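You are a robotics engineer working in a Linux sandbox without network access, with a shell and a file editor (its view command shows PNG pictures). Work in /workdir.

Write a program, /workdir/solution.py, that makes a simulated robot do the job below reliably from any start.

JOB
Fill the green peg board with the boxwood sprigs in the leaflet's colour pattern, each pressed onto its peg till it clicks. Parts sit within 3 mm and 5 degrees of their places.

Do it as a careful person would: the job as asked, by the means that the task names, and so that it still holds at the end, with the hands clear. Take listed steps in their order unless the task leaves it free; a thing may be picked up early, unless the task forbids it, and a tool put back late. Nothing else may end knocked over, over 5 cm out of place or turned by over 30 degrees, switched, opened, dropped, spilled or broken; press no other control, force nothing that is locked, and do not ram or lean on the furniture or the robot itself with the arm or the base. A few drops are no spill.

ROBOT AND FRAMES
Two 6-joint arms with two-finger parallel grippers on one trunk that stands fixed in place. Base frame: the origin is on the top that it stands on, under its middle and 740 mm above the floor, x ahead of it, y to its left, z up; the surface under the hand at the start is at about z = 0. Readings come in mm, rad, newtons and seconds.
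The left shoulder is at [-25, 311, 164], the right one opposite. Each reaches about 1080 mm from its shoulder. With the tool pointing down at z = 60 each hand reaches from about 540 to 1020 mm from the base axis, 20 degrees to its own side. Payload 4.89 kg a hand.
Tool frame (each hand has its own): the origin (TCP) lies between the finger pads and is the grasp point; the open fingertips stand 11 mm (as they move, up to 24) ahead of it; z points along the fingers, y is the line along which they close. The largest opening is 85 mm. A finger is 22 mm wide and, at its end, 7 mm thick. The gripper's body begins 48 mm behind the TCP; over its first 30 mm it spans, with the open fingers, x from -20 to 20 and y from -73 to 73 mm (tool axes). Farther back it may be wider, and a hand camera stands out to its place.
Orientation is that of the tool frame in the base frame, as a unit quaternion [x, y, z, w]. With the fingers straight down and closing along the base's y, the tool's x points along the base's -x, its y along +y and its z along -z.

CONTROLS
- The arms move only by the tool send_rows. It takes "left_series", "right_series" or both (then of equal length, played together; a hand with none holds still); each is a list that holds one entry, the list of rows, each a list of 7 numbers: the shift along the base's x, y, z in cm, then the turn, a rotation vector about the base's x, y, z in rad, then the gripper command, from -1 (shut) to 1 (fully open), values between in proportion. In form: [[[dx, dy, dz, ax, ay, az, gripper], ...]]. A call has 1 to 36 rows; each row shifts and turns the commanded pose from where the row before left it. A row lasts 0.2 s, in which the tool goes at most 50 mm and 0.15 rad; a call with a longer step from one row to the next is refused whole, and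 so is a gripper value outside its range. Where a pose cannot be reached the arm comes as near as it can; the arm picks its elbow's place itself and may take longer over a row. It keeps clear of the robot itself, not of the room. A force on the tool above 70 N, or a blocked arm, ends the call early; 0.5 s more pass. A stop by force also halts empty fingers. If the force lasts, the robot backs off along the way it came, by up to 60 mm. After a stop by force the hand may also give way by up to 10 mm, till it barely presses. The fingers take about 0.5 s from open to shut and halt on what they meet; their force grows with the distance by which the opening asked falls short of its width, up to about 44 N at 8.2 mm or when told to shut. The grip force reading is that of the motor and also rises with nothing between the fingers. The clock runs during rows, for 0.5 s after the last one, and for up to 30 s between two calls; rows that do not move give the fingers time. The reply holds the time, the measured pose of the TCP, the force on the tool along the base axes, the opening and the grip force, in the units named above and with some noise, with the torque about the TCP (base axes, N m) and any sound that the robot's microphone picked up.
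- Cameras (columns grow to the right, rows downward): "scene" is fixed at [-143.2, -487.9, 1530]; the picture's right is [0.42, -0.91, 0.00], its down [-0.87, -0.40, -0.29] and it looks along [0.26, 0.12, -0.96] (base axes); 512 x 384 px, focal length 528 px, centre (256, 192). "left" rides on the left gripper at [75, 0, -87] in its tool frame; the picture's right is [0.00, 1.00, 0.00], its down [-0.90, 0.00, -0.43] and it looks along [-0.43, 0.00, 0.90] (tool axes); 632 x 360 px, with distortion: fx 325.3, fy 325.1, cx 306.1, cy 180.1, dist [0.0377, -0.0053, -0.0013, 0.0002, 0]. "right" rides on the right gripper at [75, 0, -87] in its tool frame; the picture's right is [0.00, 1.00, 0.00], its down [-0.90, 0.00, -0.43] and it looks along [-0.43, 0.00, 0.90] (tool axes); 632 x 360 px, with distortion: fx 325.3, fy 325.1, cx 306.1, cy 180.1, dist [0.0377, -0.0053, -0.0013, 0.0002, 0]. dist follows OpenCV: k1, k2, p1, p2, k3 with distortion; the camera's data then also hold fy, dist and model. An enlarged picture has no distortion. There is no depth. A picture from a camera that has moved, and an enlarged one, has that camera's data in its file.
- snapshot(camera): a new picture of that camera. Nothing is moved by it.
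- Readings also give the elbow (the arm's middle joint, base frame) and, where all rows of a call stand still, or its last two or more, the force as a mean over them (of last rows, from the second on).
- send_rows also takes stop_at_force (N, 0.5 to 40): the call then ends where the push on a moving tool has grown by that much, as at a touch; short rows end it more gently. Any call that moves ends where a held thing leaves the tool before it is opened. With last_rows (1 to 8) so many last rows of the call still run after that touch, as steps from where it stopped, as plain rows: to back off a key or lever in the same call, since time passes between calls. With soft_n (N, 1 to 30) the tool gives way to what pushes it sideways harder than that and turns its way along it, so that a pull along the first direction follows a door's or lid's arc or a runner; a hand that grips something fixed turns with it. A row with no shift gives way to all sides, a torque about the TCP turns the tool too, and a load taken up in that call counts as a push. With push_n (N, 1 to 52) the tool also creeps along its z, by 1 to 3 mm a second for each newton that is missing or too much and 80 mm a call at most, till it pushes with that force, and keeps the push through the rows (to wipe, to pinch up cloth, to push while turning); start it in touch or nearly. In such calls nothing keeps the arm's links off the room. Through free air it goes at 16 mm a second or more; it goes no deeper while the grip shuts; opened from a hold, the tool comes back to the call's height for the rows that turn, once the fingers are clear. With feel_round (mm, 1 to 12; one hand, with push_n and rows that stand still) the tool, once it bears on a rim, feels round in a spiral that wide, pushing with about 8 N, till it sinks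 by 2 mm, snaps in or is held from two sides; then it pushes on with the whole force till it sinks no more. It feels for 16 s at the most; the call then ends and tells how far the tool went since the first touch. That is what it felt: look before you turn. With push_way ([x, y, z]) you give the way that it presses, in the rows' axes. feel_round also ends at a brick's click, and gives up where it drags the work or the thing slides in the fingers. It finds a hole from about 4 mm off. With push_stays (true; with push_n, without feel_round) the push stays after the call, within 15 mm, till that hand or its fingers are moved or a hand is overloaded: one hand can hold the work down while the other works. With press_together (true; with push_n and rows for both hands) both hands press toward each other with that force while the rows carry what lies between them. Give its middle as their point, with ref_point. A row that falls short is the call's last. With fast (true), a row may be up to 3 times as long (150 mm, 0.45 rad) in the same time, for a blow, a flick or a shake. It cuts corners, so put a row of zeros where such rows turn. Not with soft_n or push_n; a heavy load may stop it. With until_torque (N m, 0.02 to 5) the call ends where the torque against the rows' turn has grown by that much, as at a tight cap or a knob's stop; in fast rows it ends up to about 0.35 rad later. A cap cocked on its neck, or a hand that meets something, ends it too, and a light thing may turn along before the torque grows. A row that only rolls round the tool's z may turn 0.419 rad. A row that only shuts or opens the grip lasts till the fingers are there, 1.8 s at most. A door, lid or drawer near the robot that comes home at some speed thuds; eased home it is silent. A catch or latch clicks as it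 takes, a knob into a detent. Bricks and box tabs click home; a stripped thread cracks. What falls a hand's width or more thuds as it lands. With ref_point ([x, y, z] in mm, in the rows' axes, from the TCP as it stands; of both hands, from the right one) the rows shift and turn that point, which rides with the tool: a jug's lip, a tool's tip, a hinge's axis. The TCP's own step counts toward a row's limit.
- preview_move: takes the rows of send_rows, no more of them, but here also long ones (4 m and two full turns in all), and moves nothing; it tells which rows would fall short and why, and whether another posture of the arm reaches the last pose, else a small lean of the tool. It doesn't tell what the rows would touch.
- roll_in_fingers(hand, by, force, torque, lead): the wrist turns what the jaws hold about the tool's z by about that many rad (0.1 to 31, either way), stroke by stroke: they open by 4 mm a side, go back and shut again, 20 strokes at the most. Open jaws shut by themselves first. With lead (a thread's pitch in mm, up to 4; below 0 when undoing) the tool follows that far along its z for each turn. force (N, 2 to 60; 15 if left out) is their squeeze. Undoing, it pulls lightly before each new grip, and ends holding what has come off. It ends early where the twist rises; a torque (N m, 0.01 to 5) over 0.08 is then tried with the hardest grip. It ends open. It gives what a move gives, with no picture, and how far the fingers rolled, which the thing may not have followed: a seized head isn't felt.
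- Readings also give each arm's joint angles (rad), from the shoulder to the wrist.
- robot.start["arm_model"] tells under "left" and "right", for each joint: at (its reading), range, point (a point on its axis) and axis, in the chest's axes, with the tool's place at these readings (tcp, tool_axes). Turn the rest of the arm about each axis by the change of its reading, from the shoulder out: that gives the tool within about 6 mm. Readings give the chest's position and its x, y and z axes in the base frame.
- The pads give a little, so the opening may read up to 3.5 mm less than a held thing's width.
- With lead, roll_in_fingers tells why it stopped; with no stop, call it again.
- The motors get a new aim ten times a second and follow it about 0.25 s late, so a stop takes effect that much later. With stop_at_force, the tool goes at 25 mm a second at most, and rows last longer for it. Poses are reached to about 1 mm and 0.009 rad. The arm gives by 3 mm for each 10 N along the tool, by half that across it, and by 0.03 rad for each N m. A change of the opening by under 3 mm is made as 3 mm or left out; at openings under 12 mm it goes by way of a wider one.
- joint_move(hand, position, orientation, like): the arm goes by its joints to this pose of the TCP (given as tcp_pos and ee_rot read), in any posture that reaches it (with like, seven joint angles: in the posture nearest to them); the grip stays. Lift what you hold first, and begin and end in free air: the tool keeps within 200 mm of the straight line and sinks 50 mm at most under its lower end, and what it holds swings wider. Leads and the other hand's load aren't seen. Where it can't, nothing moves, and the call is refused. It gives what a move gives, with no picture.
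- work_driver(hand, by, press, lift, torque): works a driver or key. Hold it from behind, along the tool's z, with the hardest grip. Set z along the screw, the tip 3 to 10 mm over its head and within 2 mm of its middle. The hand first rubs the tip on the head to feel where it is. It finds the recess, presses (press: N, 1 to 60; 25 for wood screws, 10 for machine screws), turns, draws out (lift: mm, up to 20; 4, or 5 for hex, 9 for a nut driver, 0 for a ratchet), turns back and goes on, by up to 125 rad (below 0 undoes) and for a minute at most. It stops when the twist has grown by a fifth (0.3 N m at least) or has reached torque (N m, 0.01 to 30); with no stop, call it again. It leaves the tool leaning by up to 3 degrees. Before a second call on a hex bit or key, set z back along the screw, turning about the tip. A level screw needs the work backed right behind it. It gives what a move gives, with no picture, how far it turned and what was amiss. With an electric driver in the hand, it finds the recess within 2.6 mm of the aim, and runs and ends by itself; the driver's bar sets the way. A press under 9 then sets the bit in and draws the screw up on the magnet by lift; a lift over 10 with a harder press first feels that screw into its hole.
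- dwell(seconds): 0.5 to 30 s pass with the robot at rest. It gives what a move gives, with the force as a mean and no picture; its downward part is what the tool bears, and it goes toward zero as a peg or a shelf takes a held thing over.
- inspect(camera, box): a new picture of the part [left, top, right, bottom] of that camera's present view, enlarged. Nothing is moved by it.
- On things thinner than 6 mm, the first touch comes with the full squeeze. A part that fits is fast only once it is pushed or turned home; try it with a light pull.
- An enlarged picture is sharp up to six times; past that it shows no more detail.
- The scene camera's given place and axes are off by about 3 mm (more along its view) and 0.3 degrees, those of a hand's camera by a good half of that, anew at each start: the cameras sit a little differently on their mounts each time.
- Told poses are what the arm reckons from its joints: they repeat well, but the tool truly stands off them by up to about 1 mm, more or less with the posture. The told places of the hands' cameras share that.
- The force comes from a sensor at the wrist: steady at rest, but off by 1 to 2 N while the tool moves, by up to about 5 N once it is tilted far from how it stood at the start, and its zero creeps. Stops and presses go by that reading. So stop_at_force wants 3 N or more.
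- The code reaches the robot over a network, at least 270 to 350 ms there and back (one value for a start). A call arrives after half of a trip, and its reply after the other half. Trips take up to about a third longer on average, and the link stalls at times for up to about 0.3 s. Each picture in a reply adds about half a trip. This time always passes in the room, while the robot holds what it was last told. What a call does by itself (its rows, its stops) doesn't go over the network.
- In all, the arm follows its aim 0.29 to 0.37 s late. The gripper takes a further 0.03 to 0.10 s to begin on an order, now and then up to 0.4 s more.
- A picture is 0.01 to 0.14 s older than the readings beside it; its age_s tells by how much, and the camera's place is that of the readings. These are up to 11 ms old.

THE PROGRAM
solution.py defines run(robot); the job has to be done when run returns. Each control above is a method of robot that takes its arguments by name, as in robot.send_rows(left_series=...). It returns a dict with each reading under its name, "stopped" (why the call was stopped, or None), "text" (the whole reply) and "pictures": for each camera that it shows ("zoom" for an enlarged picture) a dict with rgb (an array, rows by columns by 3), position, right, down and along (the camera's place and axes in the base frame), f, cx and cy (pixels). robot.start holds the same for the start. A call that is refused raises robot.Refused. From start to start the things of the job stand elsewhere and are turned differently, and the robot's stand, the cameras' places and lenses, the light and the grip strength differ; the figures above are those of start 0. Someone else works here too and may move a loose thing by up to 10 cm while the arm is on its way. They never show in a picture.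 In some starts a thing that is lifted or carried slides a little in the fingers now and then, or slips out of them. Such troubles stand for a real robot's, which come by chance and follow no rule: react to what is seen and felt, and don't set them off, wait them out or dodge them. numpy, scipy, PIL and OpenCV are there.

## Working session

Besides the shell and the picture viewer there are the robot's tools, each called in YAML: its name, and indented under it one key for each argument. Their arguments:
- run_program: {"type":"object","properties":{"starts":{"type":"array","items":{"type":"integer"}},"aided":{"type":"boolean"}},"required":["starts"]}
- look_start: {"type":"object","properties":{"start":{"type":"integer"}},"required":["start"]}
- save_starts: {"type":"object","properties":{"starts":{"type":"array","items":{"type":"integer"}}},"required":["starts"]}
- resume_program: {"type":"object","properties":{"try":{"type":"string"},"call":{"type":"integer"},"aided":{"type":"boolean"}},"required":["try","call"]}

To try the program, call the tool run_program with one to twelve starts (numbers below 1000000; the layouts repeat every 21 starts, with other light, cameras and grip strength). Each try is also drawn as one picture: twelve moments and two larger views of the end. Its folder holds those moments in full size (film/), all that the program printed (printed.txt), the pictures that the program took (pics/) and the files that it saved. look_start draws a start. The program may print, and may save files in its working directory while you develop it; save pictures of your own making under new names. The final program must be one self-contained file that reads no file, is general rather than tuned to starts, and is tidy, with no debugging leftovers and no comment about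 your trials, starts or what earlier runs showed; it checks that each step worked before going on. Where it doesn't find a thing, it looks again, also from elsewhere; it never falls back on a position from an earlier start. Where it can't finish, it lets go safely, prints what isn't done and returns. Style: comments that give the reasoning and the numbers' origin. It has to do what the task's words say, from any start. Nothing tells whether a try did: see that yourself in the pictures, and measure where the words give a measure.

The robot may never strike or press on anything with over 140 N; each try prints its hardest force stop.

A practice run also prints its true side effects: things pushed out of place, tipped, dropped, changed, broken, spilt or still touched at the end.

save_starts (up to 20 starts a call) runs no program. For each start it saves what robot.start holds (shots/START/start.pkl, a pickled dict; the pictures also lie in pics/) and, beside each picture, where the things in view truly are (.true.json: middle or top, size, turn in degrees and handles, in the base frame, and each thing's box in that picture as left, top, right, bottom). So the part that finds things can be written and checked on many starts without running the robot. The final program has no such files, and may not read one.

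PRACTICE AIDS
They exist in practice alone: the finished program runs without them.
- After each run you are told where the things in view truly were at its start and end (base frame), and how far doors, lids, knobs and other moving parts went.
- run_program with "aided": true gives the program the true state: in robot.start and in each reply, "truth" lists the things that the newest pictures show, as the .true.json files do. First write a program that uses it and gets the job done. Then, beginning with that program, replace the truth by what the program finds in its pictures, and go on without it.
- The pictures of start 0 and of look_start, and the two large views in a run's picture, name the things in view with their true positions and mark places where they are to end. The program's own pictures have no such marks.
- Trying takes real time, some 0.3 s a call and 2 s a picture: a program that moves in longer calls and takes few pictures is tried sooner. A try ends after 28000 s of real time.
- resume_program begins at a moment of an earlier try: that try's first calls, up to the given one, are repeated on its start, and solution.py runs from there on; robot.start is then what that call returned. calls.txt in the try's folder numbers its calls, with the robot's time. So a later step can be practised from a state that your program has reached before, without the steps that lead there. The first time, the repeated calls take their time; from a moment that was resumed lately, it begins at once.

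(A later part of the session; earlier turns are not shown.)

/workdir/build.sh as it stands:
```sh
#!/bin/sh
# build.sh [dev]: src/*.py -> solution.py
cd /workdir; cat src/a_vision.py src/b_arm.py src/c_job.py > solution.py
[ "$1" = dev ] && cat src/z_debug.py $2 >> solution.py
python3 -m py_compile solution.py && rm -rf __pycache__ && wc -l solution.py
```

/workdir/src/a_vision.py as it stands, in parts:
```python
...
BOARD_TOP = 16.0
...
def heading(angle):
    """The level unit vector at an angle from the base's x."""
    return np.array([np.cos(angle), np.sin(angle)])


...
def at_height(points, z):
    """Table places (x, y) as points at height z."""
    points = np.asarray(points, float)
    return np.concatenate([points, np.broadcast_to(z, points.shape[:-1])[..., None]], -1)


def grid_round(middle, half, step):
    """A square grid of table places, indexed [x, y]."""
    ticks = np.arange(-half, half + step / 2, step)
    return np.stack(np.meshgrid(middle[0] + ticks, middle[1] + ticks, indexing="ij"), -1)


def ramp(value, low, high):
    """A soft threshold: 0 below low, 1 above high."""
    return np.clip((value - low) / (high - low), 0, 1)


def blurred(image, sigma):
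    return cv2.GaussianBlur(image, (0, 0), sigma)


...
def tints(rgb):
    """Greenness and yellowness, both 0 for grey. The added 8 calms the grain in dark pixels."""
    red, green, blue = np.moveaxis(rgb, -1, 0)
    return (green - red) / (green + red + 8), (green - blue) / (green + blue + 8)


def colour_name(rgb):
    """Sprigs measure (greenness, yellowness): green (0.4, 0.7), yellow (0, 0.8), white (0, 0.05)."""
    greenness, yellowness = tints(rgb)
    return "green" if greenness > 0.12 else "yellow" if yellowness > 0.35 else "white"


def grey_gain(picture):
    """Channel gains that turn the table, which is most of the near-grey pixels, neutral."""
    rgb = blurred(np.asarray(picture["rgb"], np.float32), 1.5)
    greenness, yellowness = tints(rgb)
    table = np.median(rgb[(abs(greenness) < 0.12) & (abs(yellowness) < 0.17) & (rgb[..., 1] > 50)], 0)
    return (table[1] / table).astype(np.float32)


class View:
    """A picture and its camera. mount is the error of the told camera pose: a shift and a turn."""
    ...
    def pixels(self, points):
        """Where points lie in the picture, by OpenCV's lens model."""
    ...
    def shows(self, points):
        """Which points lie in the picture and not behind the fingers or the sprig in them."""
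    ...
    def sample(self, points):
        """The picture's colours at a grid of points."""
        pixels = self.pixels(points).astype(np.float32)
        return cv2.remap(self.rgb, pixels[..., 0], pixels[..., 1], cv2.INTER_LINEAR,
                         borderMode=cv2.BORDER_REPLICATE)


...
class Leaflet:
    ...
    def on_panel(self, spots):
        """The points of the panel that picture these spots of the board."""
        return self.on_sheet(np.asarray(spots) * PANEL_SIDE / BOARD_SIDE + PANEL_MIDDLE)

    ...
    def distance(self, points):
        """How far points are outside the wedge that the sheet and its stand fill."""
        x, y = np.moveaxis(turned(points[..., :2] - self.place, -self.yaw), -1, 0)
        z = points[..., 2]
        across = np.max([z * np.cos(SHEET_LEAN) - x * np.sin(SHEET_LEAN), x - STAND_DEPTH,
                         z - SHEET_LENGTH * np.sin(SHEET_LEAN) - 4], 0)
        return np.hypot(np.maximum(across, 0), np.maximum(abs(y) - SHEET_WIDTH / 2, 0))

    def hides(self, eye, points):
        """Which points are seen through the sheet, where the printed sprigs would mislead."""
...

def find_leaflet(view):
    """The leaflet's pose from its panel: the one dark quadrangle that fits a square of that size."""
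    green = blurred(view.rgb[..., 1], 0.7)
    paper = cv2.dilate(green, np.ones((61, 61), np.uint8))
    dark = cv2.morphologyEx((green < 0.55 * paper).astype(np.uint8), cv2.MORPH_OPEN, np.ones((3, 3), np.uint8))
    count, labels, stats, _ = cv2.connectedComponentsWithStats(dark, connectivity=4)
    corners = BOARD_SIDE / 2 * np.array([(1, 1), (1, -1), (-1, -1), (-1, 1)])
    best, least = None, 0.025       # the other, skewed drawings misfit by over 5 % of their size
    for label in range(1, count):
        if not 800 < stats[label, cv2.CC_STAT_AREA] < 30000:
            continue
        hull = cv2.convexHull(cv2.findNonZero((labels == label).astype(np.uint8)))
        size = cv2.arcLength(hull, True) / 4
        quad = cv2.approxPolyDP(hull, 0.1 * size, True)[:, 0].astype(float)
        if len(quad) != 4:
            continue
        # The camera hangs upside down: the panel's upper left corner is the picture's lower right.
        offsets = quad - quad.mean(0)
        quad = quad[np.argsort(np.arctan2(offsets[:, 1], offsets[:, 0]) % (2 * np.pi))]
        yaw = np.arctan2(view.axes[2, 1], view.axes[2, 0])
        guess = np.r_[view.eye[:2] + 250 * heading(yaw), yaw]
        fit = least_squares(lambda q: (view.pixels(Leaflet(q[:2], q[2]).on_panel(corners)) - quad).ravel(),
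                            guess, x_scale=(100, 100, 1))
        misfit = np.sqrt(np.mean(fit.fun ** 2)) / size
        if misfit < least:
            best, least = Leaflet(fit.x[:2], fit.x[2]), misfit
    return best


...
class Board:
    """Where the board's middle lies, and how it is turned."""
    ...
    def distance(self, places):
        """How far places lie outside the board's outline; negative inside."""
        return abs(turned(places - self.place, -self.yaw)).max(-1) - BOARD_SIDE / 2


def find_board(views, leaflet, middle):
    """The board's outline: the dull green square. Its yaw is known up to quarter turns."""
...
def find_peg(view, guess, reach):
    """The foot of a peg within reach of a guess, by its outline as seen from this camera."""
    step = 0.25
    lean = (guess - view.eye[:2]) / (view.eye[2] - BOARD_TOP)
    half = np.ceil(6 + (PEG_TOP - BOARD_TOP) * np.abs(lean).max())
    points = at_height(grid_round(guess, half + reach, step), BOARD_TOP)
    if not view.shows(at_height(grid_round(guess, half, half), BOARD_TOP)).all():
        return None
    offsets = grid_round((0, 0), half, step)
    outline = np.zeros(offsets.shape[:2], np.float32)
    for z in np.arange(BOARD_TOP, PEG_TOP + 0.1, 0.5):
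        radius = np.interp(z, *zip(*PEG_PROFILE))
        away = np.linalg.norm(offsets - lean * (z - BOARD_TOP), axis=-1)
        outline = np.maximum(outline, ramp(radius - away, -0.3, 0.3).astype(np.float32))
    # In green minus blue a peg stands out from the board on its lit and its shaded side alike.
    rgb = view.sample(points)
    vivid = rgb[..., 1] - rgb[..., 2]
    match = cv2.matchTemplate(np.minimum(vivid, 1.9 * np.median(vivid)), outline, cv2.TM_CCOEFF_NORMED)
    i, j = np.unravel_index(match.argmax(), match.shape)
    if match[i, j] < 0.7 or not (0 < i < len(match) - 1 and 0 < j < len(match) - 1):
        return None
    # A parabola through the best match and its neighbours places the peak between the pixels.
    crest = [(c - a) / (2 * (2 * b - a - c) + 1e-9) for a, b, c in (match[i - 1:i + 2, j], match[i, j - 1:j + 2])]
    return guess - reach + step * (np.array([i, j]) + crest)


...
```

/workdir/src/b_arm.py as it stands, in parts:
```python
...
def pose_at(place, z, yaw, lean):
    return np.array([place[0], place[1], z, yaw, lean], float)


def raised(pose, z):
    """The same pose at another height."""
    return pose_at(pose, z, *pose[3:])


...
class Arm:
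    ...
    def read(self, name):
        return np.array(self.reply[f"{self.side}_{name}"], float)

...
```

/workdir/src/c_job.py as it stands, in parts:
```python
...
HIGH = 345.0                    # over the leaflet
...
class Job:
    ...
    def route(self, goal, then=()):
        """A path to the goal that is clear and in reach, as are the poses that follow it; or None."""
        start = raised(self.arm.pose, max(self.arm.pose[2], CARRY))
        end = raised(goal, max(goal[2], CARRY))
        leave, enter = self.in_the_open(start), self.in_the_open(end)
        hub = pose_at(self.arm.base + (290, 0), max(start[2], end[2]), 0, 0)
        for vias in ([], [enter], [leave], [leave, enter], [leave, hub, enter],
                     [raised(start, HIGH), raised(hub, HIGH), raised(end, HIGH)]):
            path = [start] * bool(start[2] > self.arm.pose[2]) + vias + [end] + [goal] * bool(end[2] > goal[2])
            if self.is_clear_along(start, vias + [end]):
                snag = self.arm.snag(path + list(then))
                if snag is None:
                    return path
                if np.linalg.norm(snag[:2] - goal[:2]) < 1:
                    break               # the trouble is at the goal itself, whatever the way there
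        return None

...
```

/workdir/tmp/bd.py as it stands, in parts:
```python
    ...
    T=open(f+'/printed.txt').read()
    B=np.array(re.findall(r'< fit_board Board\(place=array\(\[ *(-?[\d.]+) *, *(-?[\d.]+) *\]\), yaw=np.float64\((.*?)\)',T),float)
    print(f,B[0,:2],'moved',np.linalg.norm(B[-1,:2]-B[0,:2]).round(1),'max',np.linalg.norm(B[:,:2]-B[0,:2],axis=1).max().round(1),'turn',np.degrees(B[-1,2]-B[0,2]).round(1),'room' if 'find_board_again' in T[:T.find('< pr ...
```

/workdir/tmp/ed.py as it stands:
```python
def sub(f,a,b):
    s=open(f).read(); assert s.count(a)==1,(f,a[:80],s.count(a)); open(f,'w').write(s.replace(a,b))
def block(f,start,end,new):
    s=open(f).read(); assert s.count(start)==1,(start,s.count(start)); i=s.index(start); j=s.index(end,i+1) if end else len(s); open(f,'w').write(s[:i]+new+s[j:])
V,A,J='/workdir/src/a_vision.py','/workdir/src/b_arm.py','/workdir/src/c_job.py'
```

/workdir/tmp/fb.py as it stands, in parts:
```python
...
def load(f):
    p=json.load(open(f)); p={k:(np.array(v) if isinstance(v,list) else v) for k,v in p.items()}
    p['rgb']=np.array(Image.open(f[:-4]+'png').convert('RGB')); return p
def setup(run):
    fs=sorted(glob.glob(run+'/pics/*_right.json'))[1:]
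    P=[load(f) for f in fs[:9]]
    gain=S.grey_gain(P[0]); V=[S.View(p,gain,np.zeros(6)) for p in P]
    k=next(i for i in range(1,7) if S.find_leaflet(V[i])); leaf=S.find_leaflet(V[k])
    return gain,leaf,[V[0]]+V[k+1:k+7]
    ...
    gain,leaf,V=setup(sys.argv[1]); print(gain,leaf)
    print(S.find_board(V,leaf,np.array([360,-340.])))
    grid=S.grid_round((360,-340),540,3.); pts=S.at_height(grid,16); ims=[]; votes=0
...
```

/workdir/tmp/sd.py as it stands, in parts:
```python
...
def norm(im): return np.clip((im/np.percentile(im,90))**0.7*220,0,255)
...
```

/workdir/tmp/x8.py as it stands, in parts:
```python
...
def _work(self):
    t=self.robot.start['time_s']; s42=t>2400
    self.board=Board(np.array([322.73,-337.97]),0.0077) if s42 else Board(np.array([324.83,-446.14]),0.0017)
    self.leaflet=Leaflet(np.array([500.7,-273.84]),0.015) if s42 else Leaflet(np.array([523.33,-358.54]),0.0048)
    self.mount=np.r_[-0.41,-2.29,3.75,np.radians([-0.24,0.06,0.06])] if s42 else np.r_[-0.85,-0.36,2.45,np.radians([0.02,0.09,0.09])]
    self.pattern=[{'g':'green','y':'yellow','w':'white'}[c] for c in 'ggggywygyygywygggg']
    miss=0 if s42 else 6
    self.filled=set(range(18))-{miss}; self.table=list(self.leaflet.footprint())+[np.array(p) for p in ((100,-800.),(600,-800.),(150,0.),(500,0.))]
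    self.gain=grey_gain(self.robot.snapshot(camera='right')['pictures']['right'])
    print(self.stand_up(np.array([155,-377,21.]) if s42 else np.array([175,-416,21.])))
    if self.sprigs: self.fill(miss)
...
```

View /workdir/tmp/fb.png

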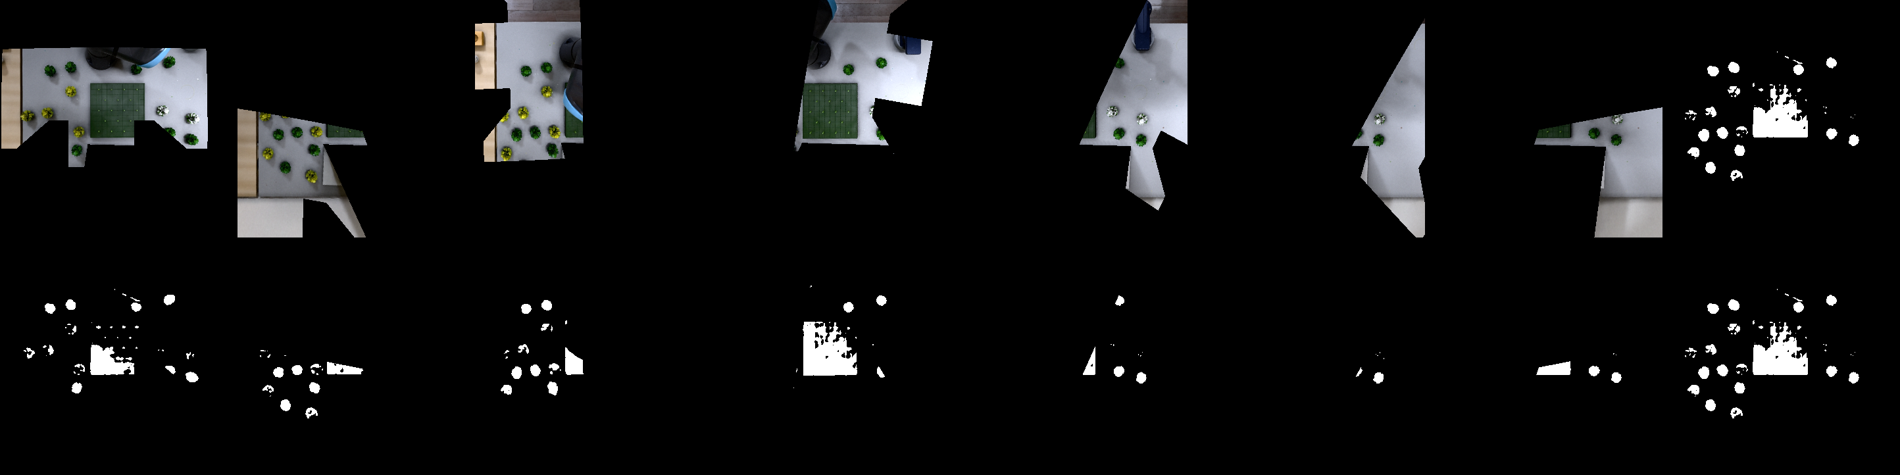

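```bash
cd /workdir; cat > tmp/fb2.py <<'E'
from fb import *
import re
for run in sys.argv[1:]:
    try:
        T=open(run+'/printed.txt').read()
        m=re.search(r'< fit_board Board\(place=array\(\[ *(-?[\d.]+) *, *(-?[\d.]+) *\]\)',T)
        c=np.array([float(m[1]),float(m[2])]) if m else np.array([324,-345.])
        gain,leaf,V=setup(run)
    except Exception as e: print(run,'skip',type(e).__name__); continue
    v=V[0]; grid=S.grid_round(c,180,3.); pts=S.at_height(grid,16); rgb=S.blurred(v.sample(pts),1); g,y=S.tints(rgb)
    d=abs(grid-c).max(-1); seen=v.shows(pts)&~leaf.hides(v.eye,pts); B=(d<115)&seen; R=(d>135)&seen
    f=lambda a,m:np.percentile(a[m],[5,50,95]).round(2)
    print(run[5:],gain.round(2),'board g',f(g,B),'y',f(y,B),'L',np.median(rgb[B][:,1]).round(),'| table g',np.median(g[R]).round(3),'y',np.median(y[R]).round(3),'L',np.median(rgb[R][:,1]).round())
E
cd tmp; cd ..; PYTHONDONTWRITEBYTECODE=1 python3 tmp/fb2.py runs/02[0-8]_* runs/033_* runs/038_* 2>&1 | grep -v skip | awk '{k=$1; sub(/.*_/,"",k); if(!(k in s)){s[k]=1; print}}'
```

```text
023_start38 [1.   1.   1.06] board g [0.09 0.14 0.23] y [0.18 0.31 0.48] L 23.0 | table g -0.002 y 0.002 L 67.0
023_start39 [0.95 1.   1.05] board g [0.1  0.13 0.17] y [0.19 0.3  0.51] L 38.0 | table g 0.002 y 0.007 L 102.0
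023_start40 [0.93 1.   1.13] board g [0.08 0.09 0.13] y [0.11 0.16 0.36] L 64.0 | table g 0.025 y -0.004 L 121.0
024_start44 [0.93 1.   1.14] board g [0.06 0.08 0.12] y [0.23 0.34 0.56] L 43.0 | table g -0.007 y 0.01 L 102.0
024_start47 [1.04 1.   1.03] board g [0.12 0.16 0.22] y [0.14 0.19 0.32] L 49.0 | table g 0.005 y -0.004 L 101.0
025_start42 [0.92 1.   1.15] board g [0.06 0.08 0.12] y [0.27 0.34 0.53] L 41.0 | table g -0.005 y 0.006 L 92.0
025_start43 [0.93 1.   1.08] board g [0.06 0.08 0.13] y [0.19 0.32 0.54] L 32.0 | table g -0.002 y 0.001 L 89.0
026_start63 [0.97 1.   1.03] board g [0.11 0.14 0.24] y [0.1  0.15 0.34] L 38.0 | table g 0.004 y -0.018 L 92.0
026_start65 [0.94 1.   1.14] board g [0.07 0.09 0.12] y [0.21 0.3  0.5 ] L 49.0 | table g -0.002 y 0.012 L 110.0
026_start68 [0.93 1.   1.09] board g [0.06 0.08 0.1 ] y [0.15 0.2  0.32] L 51.0 | table g -0.002 y -0.004 L 104.0
026_start70 [0.96 1.   1.16] board g [0.09 0.1  0.12] y [0.14 0.17 0.25] L 58.0 | table g 0.019 y -0.024 L 120.0
028_start64 [0.97 1.   1.08] board g [0.09 0.12 0.16] y [0.24 0.34 0.52] L 37.0 | table g -0.002 y 0.001 L 97.0
028_start66 [0.96 1.   1.07] board g [0.08 0.11 0.16] y [0.17 0.27 0.49] L 50.0 | table g -0.003 y 0.003 L 129.0
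028_start67 [0.98 1.   1.06] board g [0.09 0.14 0.2 ] y [0.2  0.31 0.53] L 36.0 | table g -0.002 y 0.006 L 95.0
028_start69 [0.87 1.   1.21] board g [0.05 0.07 0.09] y [0.26 0.37 0.55] L 46.0 | table g -0.002 y 0.005 L 111.0
028_start71 [1.02 1.   1.02] board g [0.1  0.14 0.18] y [0.24 0.34 0.54] L 35.0 | table g -0.0 y 0.008 L 88.0
028_start72 [0.93 1.   1.16] board g [0.07 0.09 0.13] y [0.28 0.4  0.58] L 37.0 | table g -0.009 y 0.009 L 90.0
028_start73 [0.86 1.   1.19] board g [0.05 0.07 0.1 ] y [0.3  0.42 0.59] L 35.0 | table g -0.009 y 0.013 L 84.0
028_start91 [0.86 1.   1.14] board g [0.05 0.07 0.09] y [0.24 0.29 0.37] L 46.0 | table g -0.0 y 0.006 L 100.0
033_start75 [0.92 1.   1.18] board g [0.05 0.07 0.1 ] y [0.21 0.34 0.58] L 43.0 | table g -0.002 y 0.0 L 107.0
033_start77 [0.99 1.   1.01] board g [0.13 0.19 0.3 ] y [0.14 0.24 0.47] L 37.0 | table g -0.003 y 0.003 L 103.0
033_start78 [1.02 1.   1.05] board g [0.1  0.14 0.19] y [0.2  0.3  0.51] L 43.0 | table g -0.003 y 0.012 L 110.0
033_start79 [0.94 1.   1.1 ] board g [0.06 0.08 0.13] y [0.16 0.27 0.51] L 51.0 | table g -0.003 y 0.005 L 132.0
033_start80 [0.98 1.   1.1 ] board g [0.07 0.09 0.13] y [0.2  0.29 0.5 ] L 47.0 | table g -0.005 y 0.01 L 114.0
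033_start81 [0.91 1.   1.11] board g [0.09 0.13 0.18] y [0.19 0.33 0.54] L 37.0 | table g -0.002 y 0.004 L 100.0
033_start82 [0.95 1.   1.1 ] board g [0.07 0.09 0.14] y [0.16 0.22 0.41] L 54.0 | table g 0.003 y -0.011 L 114.0
033_start83 [0.94 1.   1.11] board g [0.05 0.08 0.12] y [0.24 0.35 0.56] L 41.0 | table g -0.011 y 0.013 L 101.0
033_start95 [1.01 1.   0.97] board g [0.1  0.14 0.23] y [0.12 0.19 0.39] L 42.0 | table g -0.003 y 0.004 L 112.0
033_start97 [0.93 1.   1.15] board g [0.05 0.07 0.11] y [0.16 0.25 0.48] L 60.0 | table g -0.004 y 0.005 L 140.0
038_start100 [0.94 1.   1.14] board g [0.06 0.08 0.12] y [0.18 0.3  0.52] L 41.0 | table g -0.002 y 0.001 L 105.0
038_start101 [0.95 1.   1.1 ] board g [0.07 0.09 0.12] y [0.2  0.3  0.49] L 47.0 | table g -0.004 y 0.005 L 115.0
038_start102 [0.97 1.   1.08] board g [0.08 0.11 0.17] y [0.17 0.25 0.48] L 44.0 | table g -0.003 y 0.01 L 114.0
038_start103 [0.97 1.   1.08] board g [0.11 0.15 0.26] y [0.06 0.1  0.29] L 45.0 | table g 0.013 y -0.037 L 97.0
038_start104 [0.99 1.   1.05] board g [0.1  0.13 0.19] y [0.19 0.28 0.49] L 42.0 | table g -0.004 y 0.014 L 106.0
038_start105 [0.98 1.   1.06] board g [0.12 0.15 0.23] y [0.16 0.25 0.41] L 30.0 | table g 0.002 y -0.021 L 84.0
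038_start106 [0.96 1.   1.04] board g [0.1  0.15 0.21] y [0.2  0.31 0.51] L 35.0 | table g -0.007 y 0.01 L 98.0
038_start107 [0.99 1.   1.07] board g [0.08 0.11 0.17] y [0.16 0.25 0.48] L 49.0 | table g -0.004 y 0.005 L 119.0
038_start108 [0.95 1.   1.08] board g [0.07 0.09 0.14] y [0.15 0.22 0.43] L 54.0 | table g -0.003 y 0.009 L 134.0
038_start109 [0.92 1.   1.08] board g [0.08 0.11 0.15] y [0.21 0.32 0.53] L 34.0 | table g -0.002 y 0.005 L 91.0
038_start110 [0.9  1.   1.13] board g [0.08 0.09 0.12] y [0.2  0.27 0.44] L 40.0 | table g -0.003 y 0.003 L 81.0
```

View /workdir/runs/038_start103/pics/006_right.png

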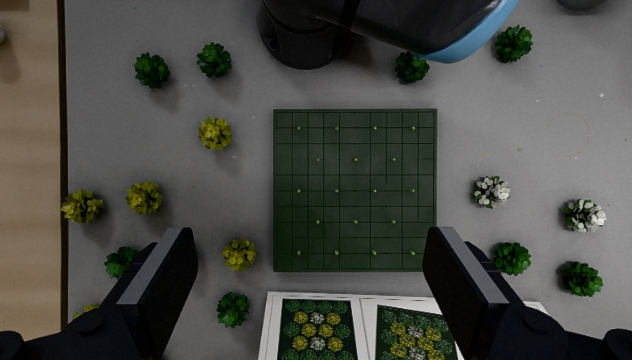

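```bash
cd /workdir/tmp; cat > e35.py <<'E'
from ed import *
block(V,'def find_board(views','def find_peg(','''def find_board(views, leaflet, middle):
    """The board's outline: the square with most green in it and least round it. Its yaw is known
    up to quarter turns."""
    step = 3.0
    grid = grid_round(middle, 540, step)
    points = at_height(grid, BOARD_TOP)
    votes, voters = np.zeros((2, *grid.shape[:2]), np.float32)
    for view in views:
        seen = view.shows(points) & ~leaflet.hides(view.eye, points)
        # Even under glare the board has 0.05 or more of both tints; the table has under 0.02 of one.
        votes += seen * (2 * ramp(np.min(tints(blurred(view.sample(points), 1)), 0), 0.015, 0.05) - 1)
        voters += seen
    green = votes / np.maximum(voters, 1)       # from -1 to 1, and 0 where no picture shows the place
    best, most = None, 1.0                      # a perfect square would score 2
    for yaw in np.radians(np.arange(0, 90, 1.5)):
        beyond = Board(np.zeros(2), yaw).distance(grid_round((0, 0), 210, step))
        inside = ramp(-beyond, -step / 2, step / 2)
        rim = (1 - inside) * (beyond < 20)
        score = cv2.filter2D(green, -1, inside / inside.sum() - rim / rim.sum(), borderType=cv2.BORDER_CONSTANT)
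        if score.max() > most:
            best, most = Board(grid[np.unravel_index(score.argmax(), score.shape)], yaw), score.max()
    return best


''')
E
python3 e35.py; cd ..; ./build.sh; cat > tmp/fb3.py <<'E'
from fb import *
import re,time,inspect,importlib.util
src=inspect.getsource(S.find_board).replace('best, most = None, 1.0','best, most = None, -9').replace('return best','return best,most')
exec(src,S.__dict__)
old={}; exec(open('/workdir/tmp/src_033/a_vision.py').read(),old)
for run in sys.argv[1:]:
    try:
        T=open(run+'/printed.txt').read()
        B=np.array(re.findall(r'< fit_board Board\(place=array\(\[ *(-?[\d.]+) *, *(-?[\d.]+) *\]\), yaw=np.float64\((.*?)\)',T),float)
        if not len(B): B=np.array([[324,-345,0.]])
        gain,leaf,V=setup(run)
    except Exception as e: print(run,'skip',type(e).__name__); continue
    def show(V,ref,mid):
        t=time.time(); b,s=S.find_board(V,leaf,mid); t=time.time()-t; o=old['find_board'](V,leaf,mid)
        e=lambda b:f"{(b.place-ref[:2]).round(0)} {((np.degrees(b.yaw-ref[2])+45)%90-45):.1f}" if b else 'None'
        return f"{s:.2f} {e(b)} (old {e(o)})"
    last=[S.View(load(f),gain,np.zeros(6)) for f in sorted(glob.glob(run+'/pics/*_right.json'),key=lambda f:int(f.split('/')[-1].split('_')[0]))[-2:]]
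    print(run[5:],show(V,B[0],np.array([360,-340.])),'| without',"%.2f"%S.find_board(V,leaf,np.array([360,400.]))[1],'| full',show(last,B[-1],B[-1,:2]))
E
PYTHONDONTWRITEBYTECODE=1 python3 tmp/fb3.py runs/02[3-8]_* runs/033_* runs/038_* 2>&1 | grep -v skip | awk '{k=$1; sub(/.*_/,"",k); if(!(k in s)){s[k]=1; print}}'
```

```text
1393 solution.py
023_start38 1.69 [-0. -1.] 0.0 (old [-2.  0.] 0.0) | without 0.46 | full 1.49 [0. 0.] 0.3 (old [-1. -0.] 0.3)
023_start39 1.71 [-3. -3.] 0.1 (old [-3. -1.] 0.1) | without 0.45 | full 0.31 [-168.  390.] 4.5 (old None)
023_start40 1.67 [ 0. -2.] 0.2 (old [-1.  1.] 0.2) | without 0.45 | full 1.10 [0. 6.] 0.2 (old [-1.  9.] 0.2)
024_start44 1.68 [1. 0.] 0.1 (old [-2. -1.] 0.1) | without 0.45 | full 1.18 [3. 0.] -0.3 (old [-8. -2.] -0.3)
024_start47 1.65 [-0. -2.] -0.0 (old [-2. -0.] -0.0) | without 0.45 | full 1.00 [ 24. -36.] 8.2 (old None)
025_start42 1.80 [ 0. -2.] 0.0 (old [ 0. -1.] 0.0) | without 0.46 | full 1.33 [0. 0.] -0.4 (old [-1. -0.] -0.4)
025_start43 1.78 [-0.  0.] -0.2 (old [-2.  0.] -0.2) | without 0.46 | full 1.35 [0. 0.] -0.1 (old [-0. -2.] -0.1)
026_start63 1.65 [3. 4.] 0.0 (old [1. 4.] 0.0) | without 0.46 | full 1.50 [3. 0.] 0.6 (old [4. 0.] 0.6)
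026_start65 1.68 [1. 0.] -0.0 (old [-2.  0.] -0.0) | without 0.45 | full 1.36 [ 0. -3.] -0.6 (old [-0. -1.] -0.6)
026_start68 1.76 [-1. -2.] 0.1 (old [ 0. -2.] 0.1) | without 0.45 | full 1.32 [0. 0.] -1.5 (old [-1. -0.] -1.1)
026_start70 1.84 [0. 1.] 0.3 (old [-3. -1.] 0.3) | without 0.46 | full 1.54 [0. 0.] 0.3 (old [ 0. -2.] 0.3)
028_start64 1.74 [-2. -0.] -0.0 (old [-4. -0.] -0.0) | without 0.45 | full 1.43 [0. 0.] 0.2 (old [-0.  0.] 0.2)
028_start66 1.74 [-3. -3.] 0.2 (old [-5. -2.] 0.2) | without 0.45 | full 1.41 [ 0. -3.] 0.3 (old [-2. -1.] 0.3)
028_start67 1.67 [ 1. -3.] 0.1 (old [-2. -1.] 0.1) | without 0.45 | full 1.43 [ 0. -3.] 0.1 (old [ 1. -4.] 0.1)
028_start69 1.77 [-0. -4.] 0.1 (old [-2. -4.] 0.1) | without 0.45 | full 1.21 [ 0. -3.] 0.2 (old [-1. -3.] 0.2)
028_start71 1.73 [-3. -1.] 0.0 (old [-3. -1.] 0.0) | without 0.46 | full 1.46 [0. 3.] -0.1 (old [1. 2.] -0.1)
028_start72 1.79 [-3. -1.] 0.0 (old [-1.  0.] 0.0) | without 0.45 | full 1.31 [0. 0.] 0.0 (old [-1.  0.] 0.0)
028_start73 1.76 [-2. -1.] -0.1 (old [-2.  1.] -0.1) | without 0.45 | full 1.16 [0. 0.] -0.0 (old [ 0. -1.] -0.0)
028_start91 1.92 [-0.  0.] 0.0 (old [-0. -1.] 0.0) | without 0.45 | full 1.28 [0. 0.] -0.2 (old [1. 1.] -0.2)
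033_start75 1.76 [-1. -1.] 0.2 (old [-2.  0.] 0.2) | without 0.46 | full 1.25 [0. 3.] -0.0 (old [-1.  2.] -0.0)
033_start77 1.73 [-2. -1.] 0.1 (old [-1. -3.] 0.1) | without 0.45 | full 1.37 [-3.  0.] 0.1 (old [-1. -1.] 0.1)
033_start78 1.71 [-1. -0.] 0.1 (old [-1. -0.] 0.1) | without 0.45 | full 1.41 [ 0. -3.] -1.1 (old [ 2. -2.] -0.7)
033_start79 1.73 [ 1. -1.] -0.1 (old [-4. -1.] -0.1) | without 0.46 | full 1.30 [3. 0.] -0.1 (old [ 1. -1.] -0.1)
033_start80 1.74 [-1.  1.] 0.0 (old [-2.  1.] 0.0) | without 0.45 | full 1.34 [3. 0.] 0.7 (old [2. 0.] 0.7)
033_start81 1.75 [-4. -1.] -0.1 (old [-2. -2.] -0.1) | without 0.45 | full 1.42 [-3.  0.] -0.2 (old [-3. -1.] -0.2)
033_start82 1.78 [ 0. -0.] -0.1 (old [-1.  1.] -0.1) | without 0.45 | full 1.45 [-3. -3.] -0.1 (old [-3. -3.] -0.1)
033_start83 1.77 [-2. -1.] -0.0 (old [-1. -1.] -0.0) | without 0.45 | full 1.23 [0. 0.] 0.2 (old [-2.  0.] 0.2)
033_start95 1.71 [ 0. -3.] 0.0 (old [-3.  0.] 0.0) | without 0.45 | full 1.39 [0. 0.] -0.0 (old [-2. -0.] -0.0)
033_start97 1.72 [ 1. -3.] 0.1 (old [-4. -0.] 0.1) | without 0.45 | full 1.29 [ 0. -3.] 0.0 (old [-1. -4.] 0.0)
038_start100 1.78 [-3. -1.] -0.0 (old [-4. -1.] -0.0) | without 0.45 | full 1.32 [-3.  3.] -0.0 (old [-2.  2.] -0.0)
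038_start101 1.78 [-2.  0.] -0.0 (old [-4. -1.] -0.0) | without 0.46 | full 1.36 [-3.  0.] -0.4 (old [-3.  0.] -0.4)
038_start102 1.72 [ 1. -0.] 0.2 (old [-1. -2.] 0.2) | without 0.45 | full 1.36 [0. 0.] -0.1 (old [3. 1.] -0.1)
038_start103 1.79 [ 0. -1.] 0.0 (old None) | without 0.45 | full 0.33 [  0. -78.] 0.0 (old None)
038_start104 1.66 [ 1. -2.] -0.2 (old [-4. -1.] -0.2) | without 0.45 | full 1.43 [ 0. -3.] -0.1 (old [ 0. -3.] -0.1)
038_start105 1.71 [1. 1.] -0.1 (old [1. 1.] -0.1) | without 0.45 | full 1.46 [ 3. -3.] 0.2 (old [ 2. -2.] 0.2)
038_start106 1.74 [-3.  0.] -0.3 (old [-1.  0.] -0.3) | without 0.45 | full 1.35 [0. 0.] -0.3 (old [-0.  2.] -0.3)
038_start107 1.72 [-1.  1.] -0.0 (old [-2. -1.] -0.0) | without 0.45 | full 1.39 [0. 0.] 0.2 (old [2. 0.] 0.2)
038_start108 1.69 [ 0. -0.] 0.1 (old [-1. -0.] 0.1) | without 0.46 | full 1.37 [3. 0.] 0.3 (old [1. 0.] 0.3)
038_start109 1.71 [-1. -1.] 0.2 (old [-3. -1.] 0.2) | without 0.46 | full 1.36 [3. 0.] 0.5 (old [2. 0.] 0.5)
038_start110 1.75 [0. 0.] 0.1 (old [ 0. -1.] 0.1) | without 0.46 | full 1.41 [-3. -3.] -1.5 (old [-3. -3.] -0.0)
```

```bash
cd /workdir/tmp; python3 - <<'E'
from ed import *
sub(V,"best, most = None, 1.0                      #","best, most = None, 1.1                      #")
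E
cd ..; ./build.sh; cat > tmp/mg.py <<'E'
from fb import *
import re,inspect
PAT='ggggywygyygywygggg'
src=inspect.getsource(S.find_leaflet).replace('def find_leaflet','def fl2').replace('return best','return least'); exec(src,S.__dict__)
src=inspect.getsource(S.find_peg).replace('def find_peg','def fp2').replace("    if match[i, j] < 0.7 or","    return match[i,j]\n    if match[i, j] < 0.7 or"); exec(src,S.__dict__)
for run in sys.argv[1:]:
    T=open(run+'/printed.txt').read()
    B=np.array(re.findall(r'< fit_board Board\(place=array\(\[ *(-?[\d.]+) *, *(-?[\d.]+) *\]\), yaw=np.float64\((.*?)\)',T),float)
    fs=sorted(glob.glob(run+'/pics/*_right.json'),key=lambda f:int(f.split('/')[-1].split('_')[0]))[1:]
    P=[load(f) for f in fs[:14]]; gain=S.grey_gain(P[0]); V=[S.View(p,gain,np.zeros(6)) for p in P]
    k=next(i for i in range(1,7) if S.find_leaflet(V[i])); leaf=S.find_leaflet(V[k]); v=V[k]
    t=np.array([S.tints(v.sample(leaf.on_panel(S.grid_round(peg,12,2))).mean((0,1))) for peg in S.PEGS]); c=np.array(list(PAT))
    green=S.blurred(v.rgb[...,1],.7); ratio=green/cv2.dilate(green,np.ones((61,61),np.uint8))
    edge=[(a,b) for s in np.arange(-120,121,10) for a,b in ((s,121),(s,-121),(121,s),(-121,s))]
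    px=v.pixels(leaf.on_panel(edge)).round().astype(int); r=ratio[px[:,1].clip(0,359),px[:,0].clip(0,631)]
    pegs=''
    if len(B):
        b=S.Board(B[0,:2],B[0,2]); m=[S.fp2(w,p,8) for w in V[k+7:k+12] for p in b.pegs() if np.linalg.norm(p-w.eye[:2])<.7*(w.eye[2]-16)]
        m=np.array([x for x in m if x is not None]); pegs=f"pegs n{len(m)} {np.percentile(m,[0,10,50]).round(2)}"
    print(run[9:],'k',k,'misfit %.3f'%S.fl2(v),'dark %.2f %.2f'%(np.median(r),np.percentile(r,90)),'G>%.2f oth<%.2f | Y>%.2f W<%.2f'%(t[c=='g',0].min(),t[c!='g',0].max(),t[c=='y',1].min(),t[c=='w',1].max()),pegs)
E
PYTHONDONTWRITEBYTECODE=1 python3 tmp/mg.py runs/02[3-6]_* runs/028_* runs/033_* runs/038_* 2>&1; grep -n -B8 -A14 "> find_board_again" runs/038_start109/printed.txt | cut -c1-170
```

```text
1393 solution.py
start38 k 1 misfit 0.006 dark 0.13 0.20 G>0.28 oth<0.02 | Y>0.61 W<0.08 pegs n60 [0.75 0.78 0.87]
start39 k 1 misfit 0.005 dark 0.12 0.19 G>0.24 oth<0.01 | Y>0.61 W<0.07 pegs n60 [0.85 0.9  0.94]
start40 k 1 misfit 0.007 dark 0.19 0.28 G>0.21 oth<0.03 | Y>0.55 W<0.04 pegs n65 [0.91 0.93 0.95]
start44 k 1 misfit 0.007 dark 0.18 0.26 G>0.19 oth<-0.00 | Y>0.64 W<0.07 pegs n60 [0.84 0.91 0.93]
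start47 k 1 misfit 0.007 dark 0.20 0.27 G>0.28 oth<0.01 | Y>0.57 W<0.04 pegs n51 [0.75 0.9  0.93]
start42 k 1 misfit 0.006 dark 0.16 0.26 G>0.21 oth<0.00 | Y>0.64 W<0.05 pegs n64 [0.81 0.88 0.92]
start43 k 1 misfit 0.005 dark 0.15 0.22 G>0.21 oth<-0.00 | Y>0.66 W<0.07 pegs n61 [0.86 0.9  0.93]
start63 k 1 misfit 0.006 dark 0.13 0.24 G>0.30 oth<0.01 | Y>0.57 W<0.04 pegs n67 [0.77 0.89 0.92]
start65 k 1 misfit 0.005 dark 0.20 0.26 G>0.17 oth<0.00 | Y>0.58 W<0.06 pegs n60 [0.88 0.92 0.94]
start68 k 1 misfit 0.009 dark 0.25 0.35 G>0.20 oth<0.01 | Y>0.55 W<0.04 pegs n51 [0.76 0.91 0.94]
start70 k 1 misfit 0.005 dark 0.20 0.27 G>0.23 oth<0.02 | Y>0.56 W<0.02 pegs n63 [0.86 0.92 0.95]
start64 k 1 misfit 0.008 dark 0.20 0.27 G>0.24 oth<0.01 | Y>0.63 W<0.06 pegs n61 [0.86 0.9  0.94]
start66 k 1 misfit 0.005 dark 0.16 0.27 G>0.23 oth<0.00 | Y>0.64 W<0.06 pegs n60 [0.9  0.93 0.95]
start67 k 1 misfit 0.007 dark 0.21 0.27 G>0.26 oth<0.00 | Y>0.65 W<0.06 pegs n60 [0.86 0.91 0.94]
start69 k 1 misfit 0.004 dark 0.16 0.24 G>0.17 oth<0.01 | Y>0.61 W<0.07 pegs n59 [0.79 0.87 0.9 ]
start71 k 1 misfit 0.011 dark 0.23 0.34 G>0.23 oth<0.00 | Y>0.64 W<0.07 pegs n61 [0.86 0.89 0.93]
start72 k 1 misfit 0.007 dark 0.16 0.25 G>0.21 oth<0.00 | Y>0.64 W<0.08 pegs n45 [0.76 0.85 0.89]
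start73 k 1 misfit 0.008 dark 0.19 0.25 G>0.19 oth<0.00 | Y>0.64 W<0.07 pegs n59 [0.85 0.9  0.93]
start91 k 1 misfit 0.005 dark 0.12 0.19 G>0.20 oth<-0.00 | Y>0.63 W<0.07 pegs n63 [0.76 0.84 0.89]
start75 k 1 misfit 0.007 dark 0.22 0.29 G>0.19 oth<0.00 | Y>0.66 W<0.07 pegs n59 [0.87 0.89 0.93]
start77 k 1 misfit 0.007 dark 0.11 0.18 G>0.31 oth<0.01 | Y>0.58 W<0.07 pegs n60 [0.88 0.91 0.94]
start78 k 1 misfit 0.006 dark 0.15 0.23 G>0.24 oth<0.00 | Y>0.59 W<0.06 pegs n61 [0.88 0.92 0.95]
start79 k 1 misfit 0.006 dark 0.20 0.27 G>0.19 oth<-0.00 | Y>0.63 W<0.06 pegs n60 [0.87 0.91 0.93]
start80 k 1 misfit 0.008 dark 0.28 0.35 G>0.19 oth<-0.00 | Y>0.58 W<0.06 pegs n61 [0.9  0.91 0.94]
start81 k 1 misfit 0.010 dark 0.14 0.22 G>0.26 oth<0.00 | Y>0.61 W<0.06 pegs n60 [0.8  0.88 0.92]
start82 k 1 misfit 0.008 dark 0.17 0.24 G>0.22 oth<0.01 | Y>0.59 W<0.04 pegs n65 [0.9  0.92 0.94]
start83 k 1 misfit 0.008 dark 0.18 0.24 G>0.21 oth<0.00 | Y>0.65 W<0.07 pegs n60 [0.84 0.92 0.94]
start95 k 1 misfit 0.007 dark 0.21 0.29 G>0.25 oth<0.00 | Y>0.55 W<0.05 pegs n61 [0.84 0.89 0.92]
start97 k 1 misfit 0.006 dark 0.19 0.25 G>0.18 oth<0.00 | Y>0.59 W<0.06 pegs n61 [0.9  0.92 0.94]
start100 k 1 misfit 0.007 dark 0.16 0.22 G>0.21 oth<0.01 | Y>0.60 W<0.07 pegs n61 [0.88 0.91 0.94]
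start101 k 1 misfit 0.009 dark 0.19 0.28 G>0.19 oth<0.00 | Y>0.59 W<0.06 pegs n59 [0.88 0.93 0.95]
start102 k 1 misfit 0.006 dark 0.15 0.22 G>0.22 oth<0.00 | Y>0.58 W<0.06 pegs n59 [0.9  0.93 0.95]
start103 k 1 misfit 0.006 dark 0.13 0.18 G>0.31 oth<0.02 | Y>0.55 W<0.02 
start104 k 1 misfit 0.008 dark 0.17 0.25 G>0.25 oth<0.00 | Y>0.60 W<0.06 pegs n60 [0.87 0.91 0.94]
start105 k 1 misfit 0.011 dark 0.20 0.28 G>0.30 oth<0.01 | Y>0.59 W<0.03 pegs n65 [0.73 0.9  0.94]
start106 k 1 misfit 0.007 dark 0.19 0.26 G>0.27 oth<0.00 | Y>0.63 W<0.06 pegs n60 [0.85 0.91 0.94]
start107 k 1 misfit 0.006 dark 0.13 0.21 G>0.24 oth<0.01 | Y>0.58 W<0.06 pegs n60 [0.87 0.92 0.94]
start108 k 1 misfit 0.006 dark 0.16 0.24 G>0.20 oth<0.00 | Y>0.55 W<0.06 pegs n61 [0.88 0.92 0.94]
start109 k 1 misfit 0.009 dark 0.27 0.35 G>0.21 oth<-0.00 | Y>0.65 W<0.06 pegs n61 [0.88 0.92 0.94]
start110 k 1 misfit 0.009 dark 0.18 0.26 G>0.21 oth<-0.00 | Y>0.66 W<0.06 pegs n51 [0.84 0.88 0.93]
541-         #355 t=662.2 n=2 [38.9, -677.5, 56.5] F [0.3, -0.3, 0.9] T [0.05, 0.06, 0.0] w 16.4  
542-         #356 t=663.7 n=2 [38.9, -677.5, 56.5] F [0.4, -0.3, 0.1] T [0.04, 0.04, 0.0] w 38.5  
543-         #357 t=667.5 n=14 [38.4, -677.2, 56.2] F [0.4, 0.2, -0.1] T [-0.03, 0.03, 0.0] w 38.5  
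544-         #358 t=669.1 n=2 [38.4, -677.2, 56.5] F [0.6, 0.6, 0.6] T [-0.08, 0.06, 0.01] w 17.2  
545-      < take True [-0.14 -0.    0.  ] pose [  38.   -678.      0.     -1.48    0.  ]
546-   < fetch True 
547-   > plant 7 0.00
548-      > sight_peg 7 0.00
549:         > find_board_again
550-            #360 t=675.5 n=25 [417.3, -445.1, 403.5] F [-0.1, -0.9, -0.3] T [0.13, -0.01, -0.03] w 17.2  
551-            #361 snapshot
552-            #363 t=678.1 n=4 [386.6, -438.1, 401.6] F [0.2, 0.2, -0.4] T [-0.01, 0.01, 0.0] w 17.2  
553-            #364 snapshot
554-            > fit_board Board(place=array([ 324.6 , -438.73]), yaw=np.float64(-0.00662473183813488)) [View, View] 10
555-            < fit_board Board(place=array([ 323.62, -438.66]), yaw=np.float64(-0.0019787229123592225)) 
556-         < find_board_again None 
557-         #366 t=682.3 n=11 [358.1, -337.2, 141.4] F [0.6, 0.2, -0.1] T [-0.03, 0.05, 0.0] w 17.2  
558-         #367 snapshot
559-      < sight_peg [ 324.05 -352.55] dev [0.26 0.01]
560-      #369 t=685.2 n=6 [323.7, -353.1, 97.7] F [0.1, 0.6, 0.2] T [-0.09, 0.02, 0.01] w 22.4  
561-      > feel_for_peg [ 324.05 -352.55] 0.42 0.00
562-         #370 t=687.7 n=7 [324.8, -352.3, 87.6] F [-0.1, 0.4, 0.1] T [-0.06, -0.03, 0.02] w 22.9  
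563-         #371 t=690.5 n=9 [323.4, -352.5, 79.2] F [0.5, 0.5, -0.1] T [-0.11, 0.03, 0.02] w 22.9  
```

```bash
cd /workdir/tmp; cat > e36.py <<'E'
from ed import *
sub(V,'"green" if greenness > 0.12 else','"green" if greenness > 0.1 else')
sub(J,'''        for vias in ([], [enter], [leave], [leave, enter], [leave, hub, enter],
                     [raised(start, HIGH), raised(hub, HIGH), raised(end, HIGH)]):
''','''        arc = [pose_at(self.arm.base + 290 * heading(bearing), hub[2], bearing, 0)
               for bearing in np.linspace(self.arm.bearing(start), self.arm.bearing(end), 4)[1:-1]]
        for vias in ([], [enter], [leave], [leave, enter], [leave, hub, enter], [leave, *arc, enter],
                     [raised(start, HIGH), raised(hub, HIGH), raised(end, HIGH)]):
''')
E
python3 e36.py; cd ..; ./build.sh dev
```

```text
1451 solution.py
```

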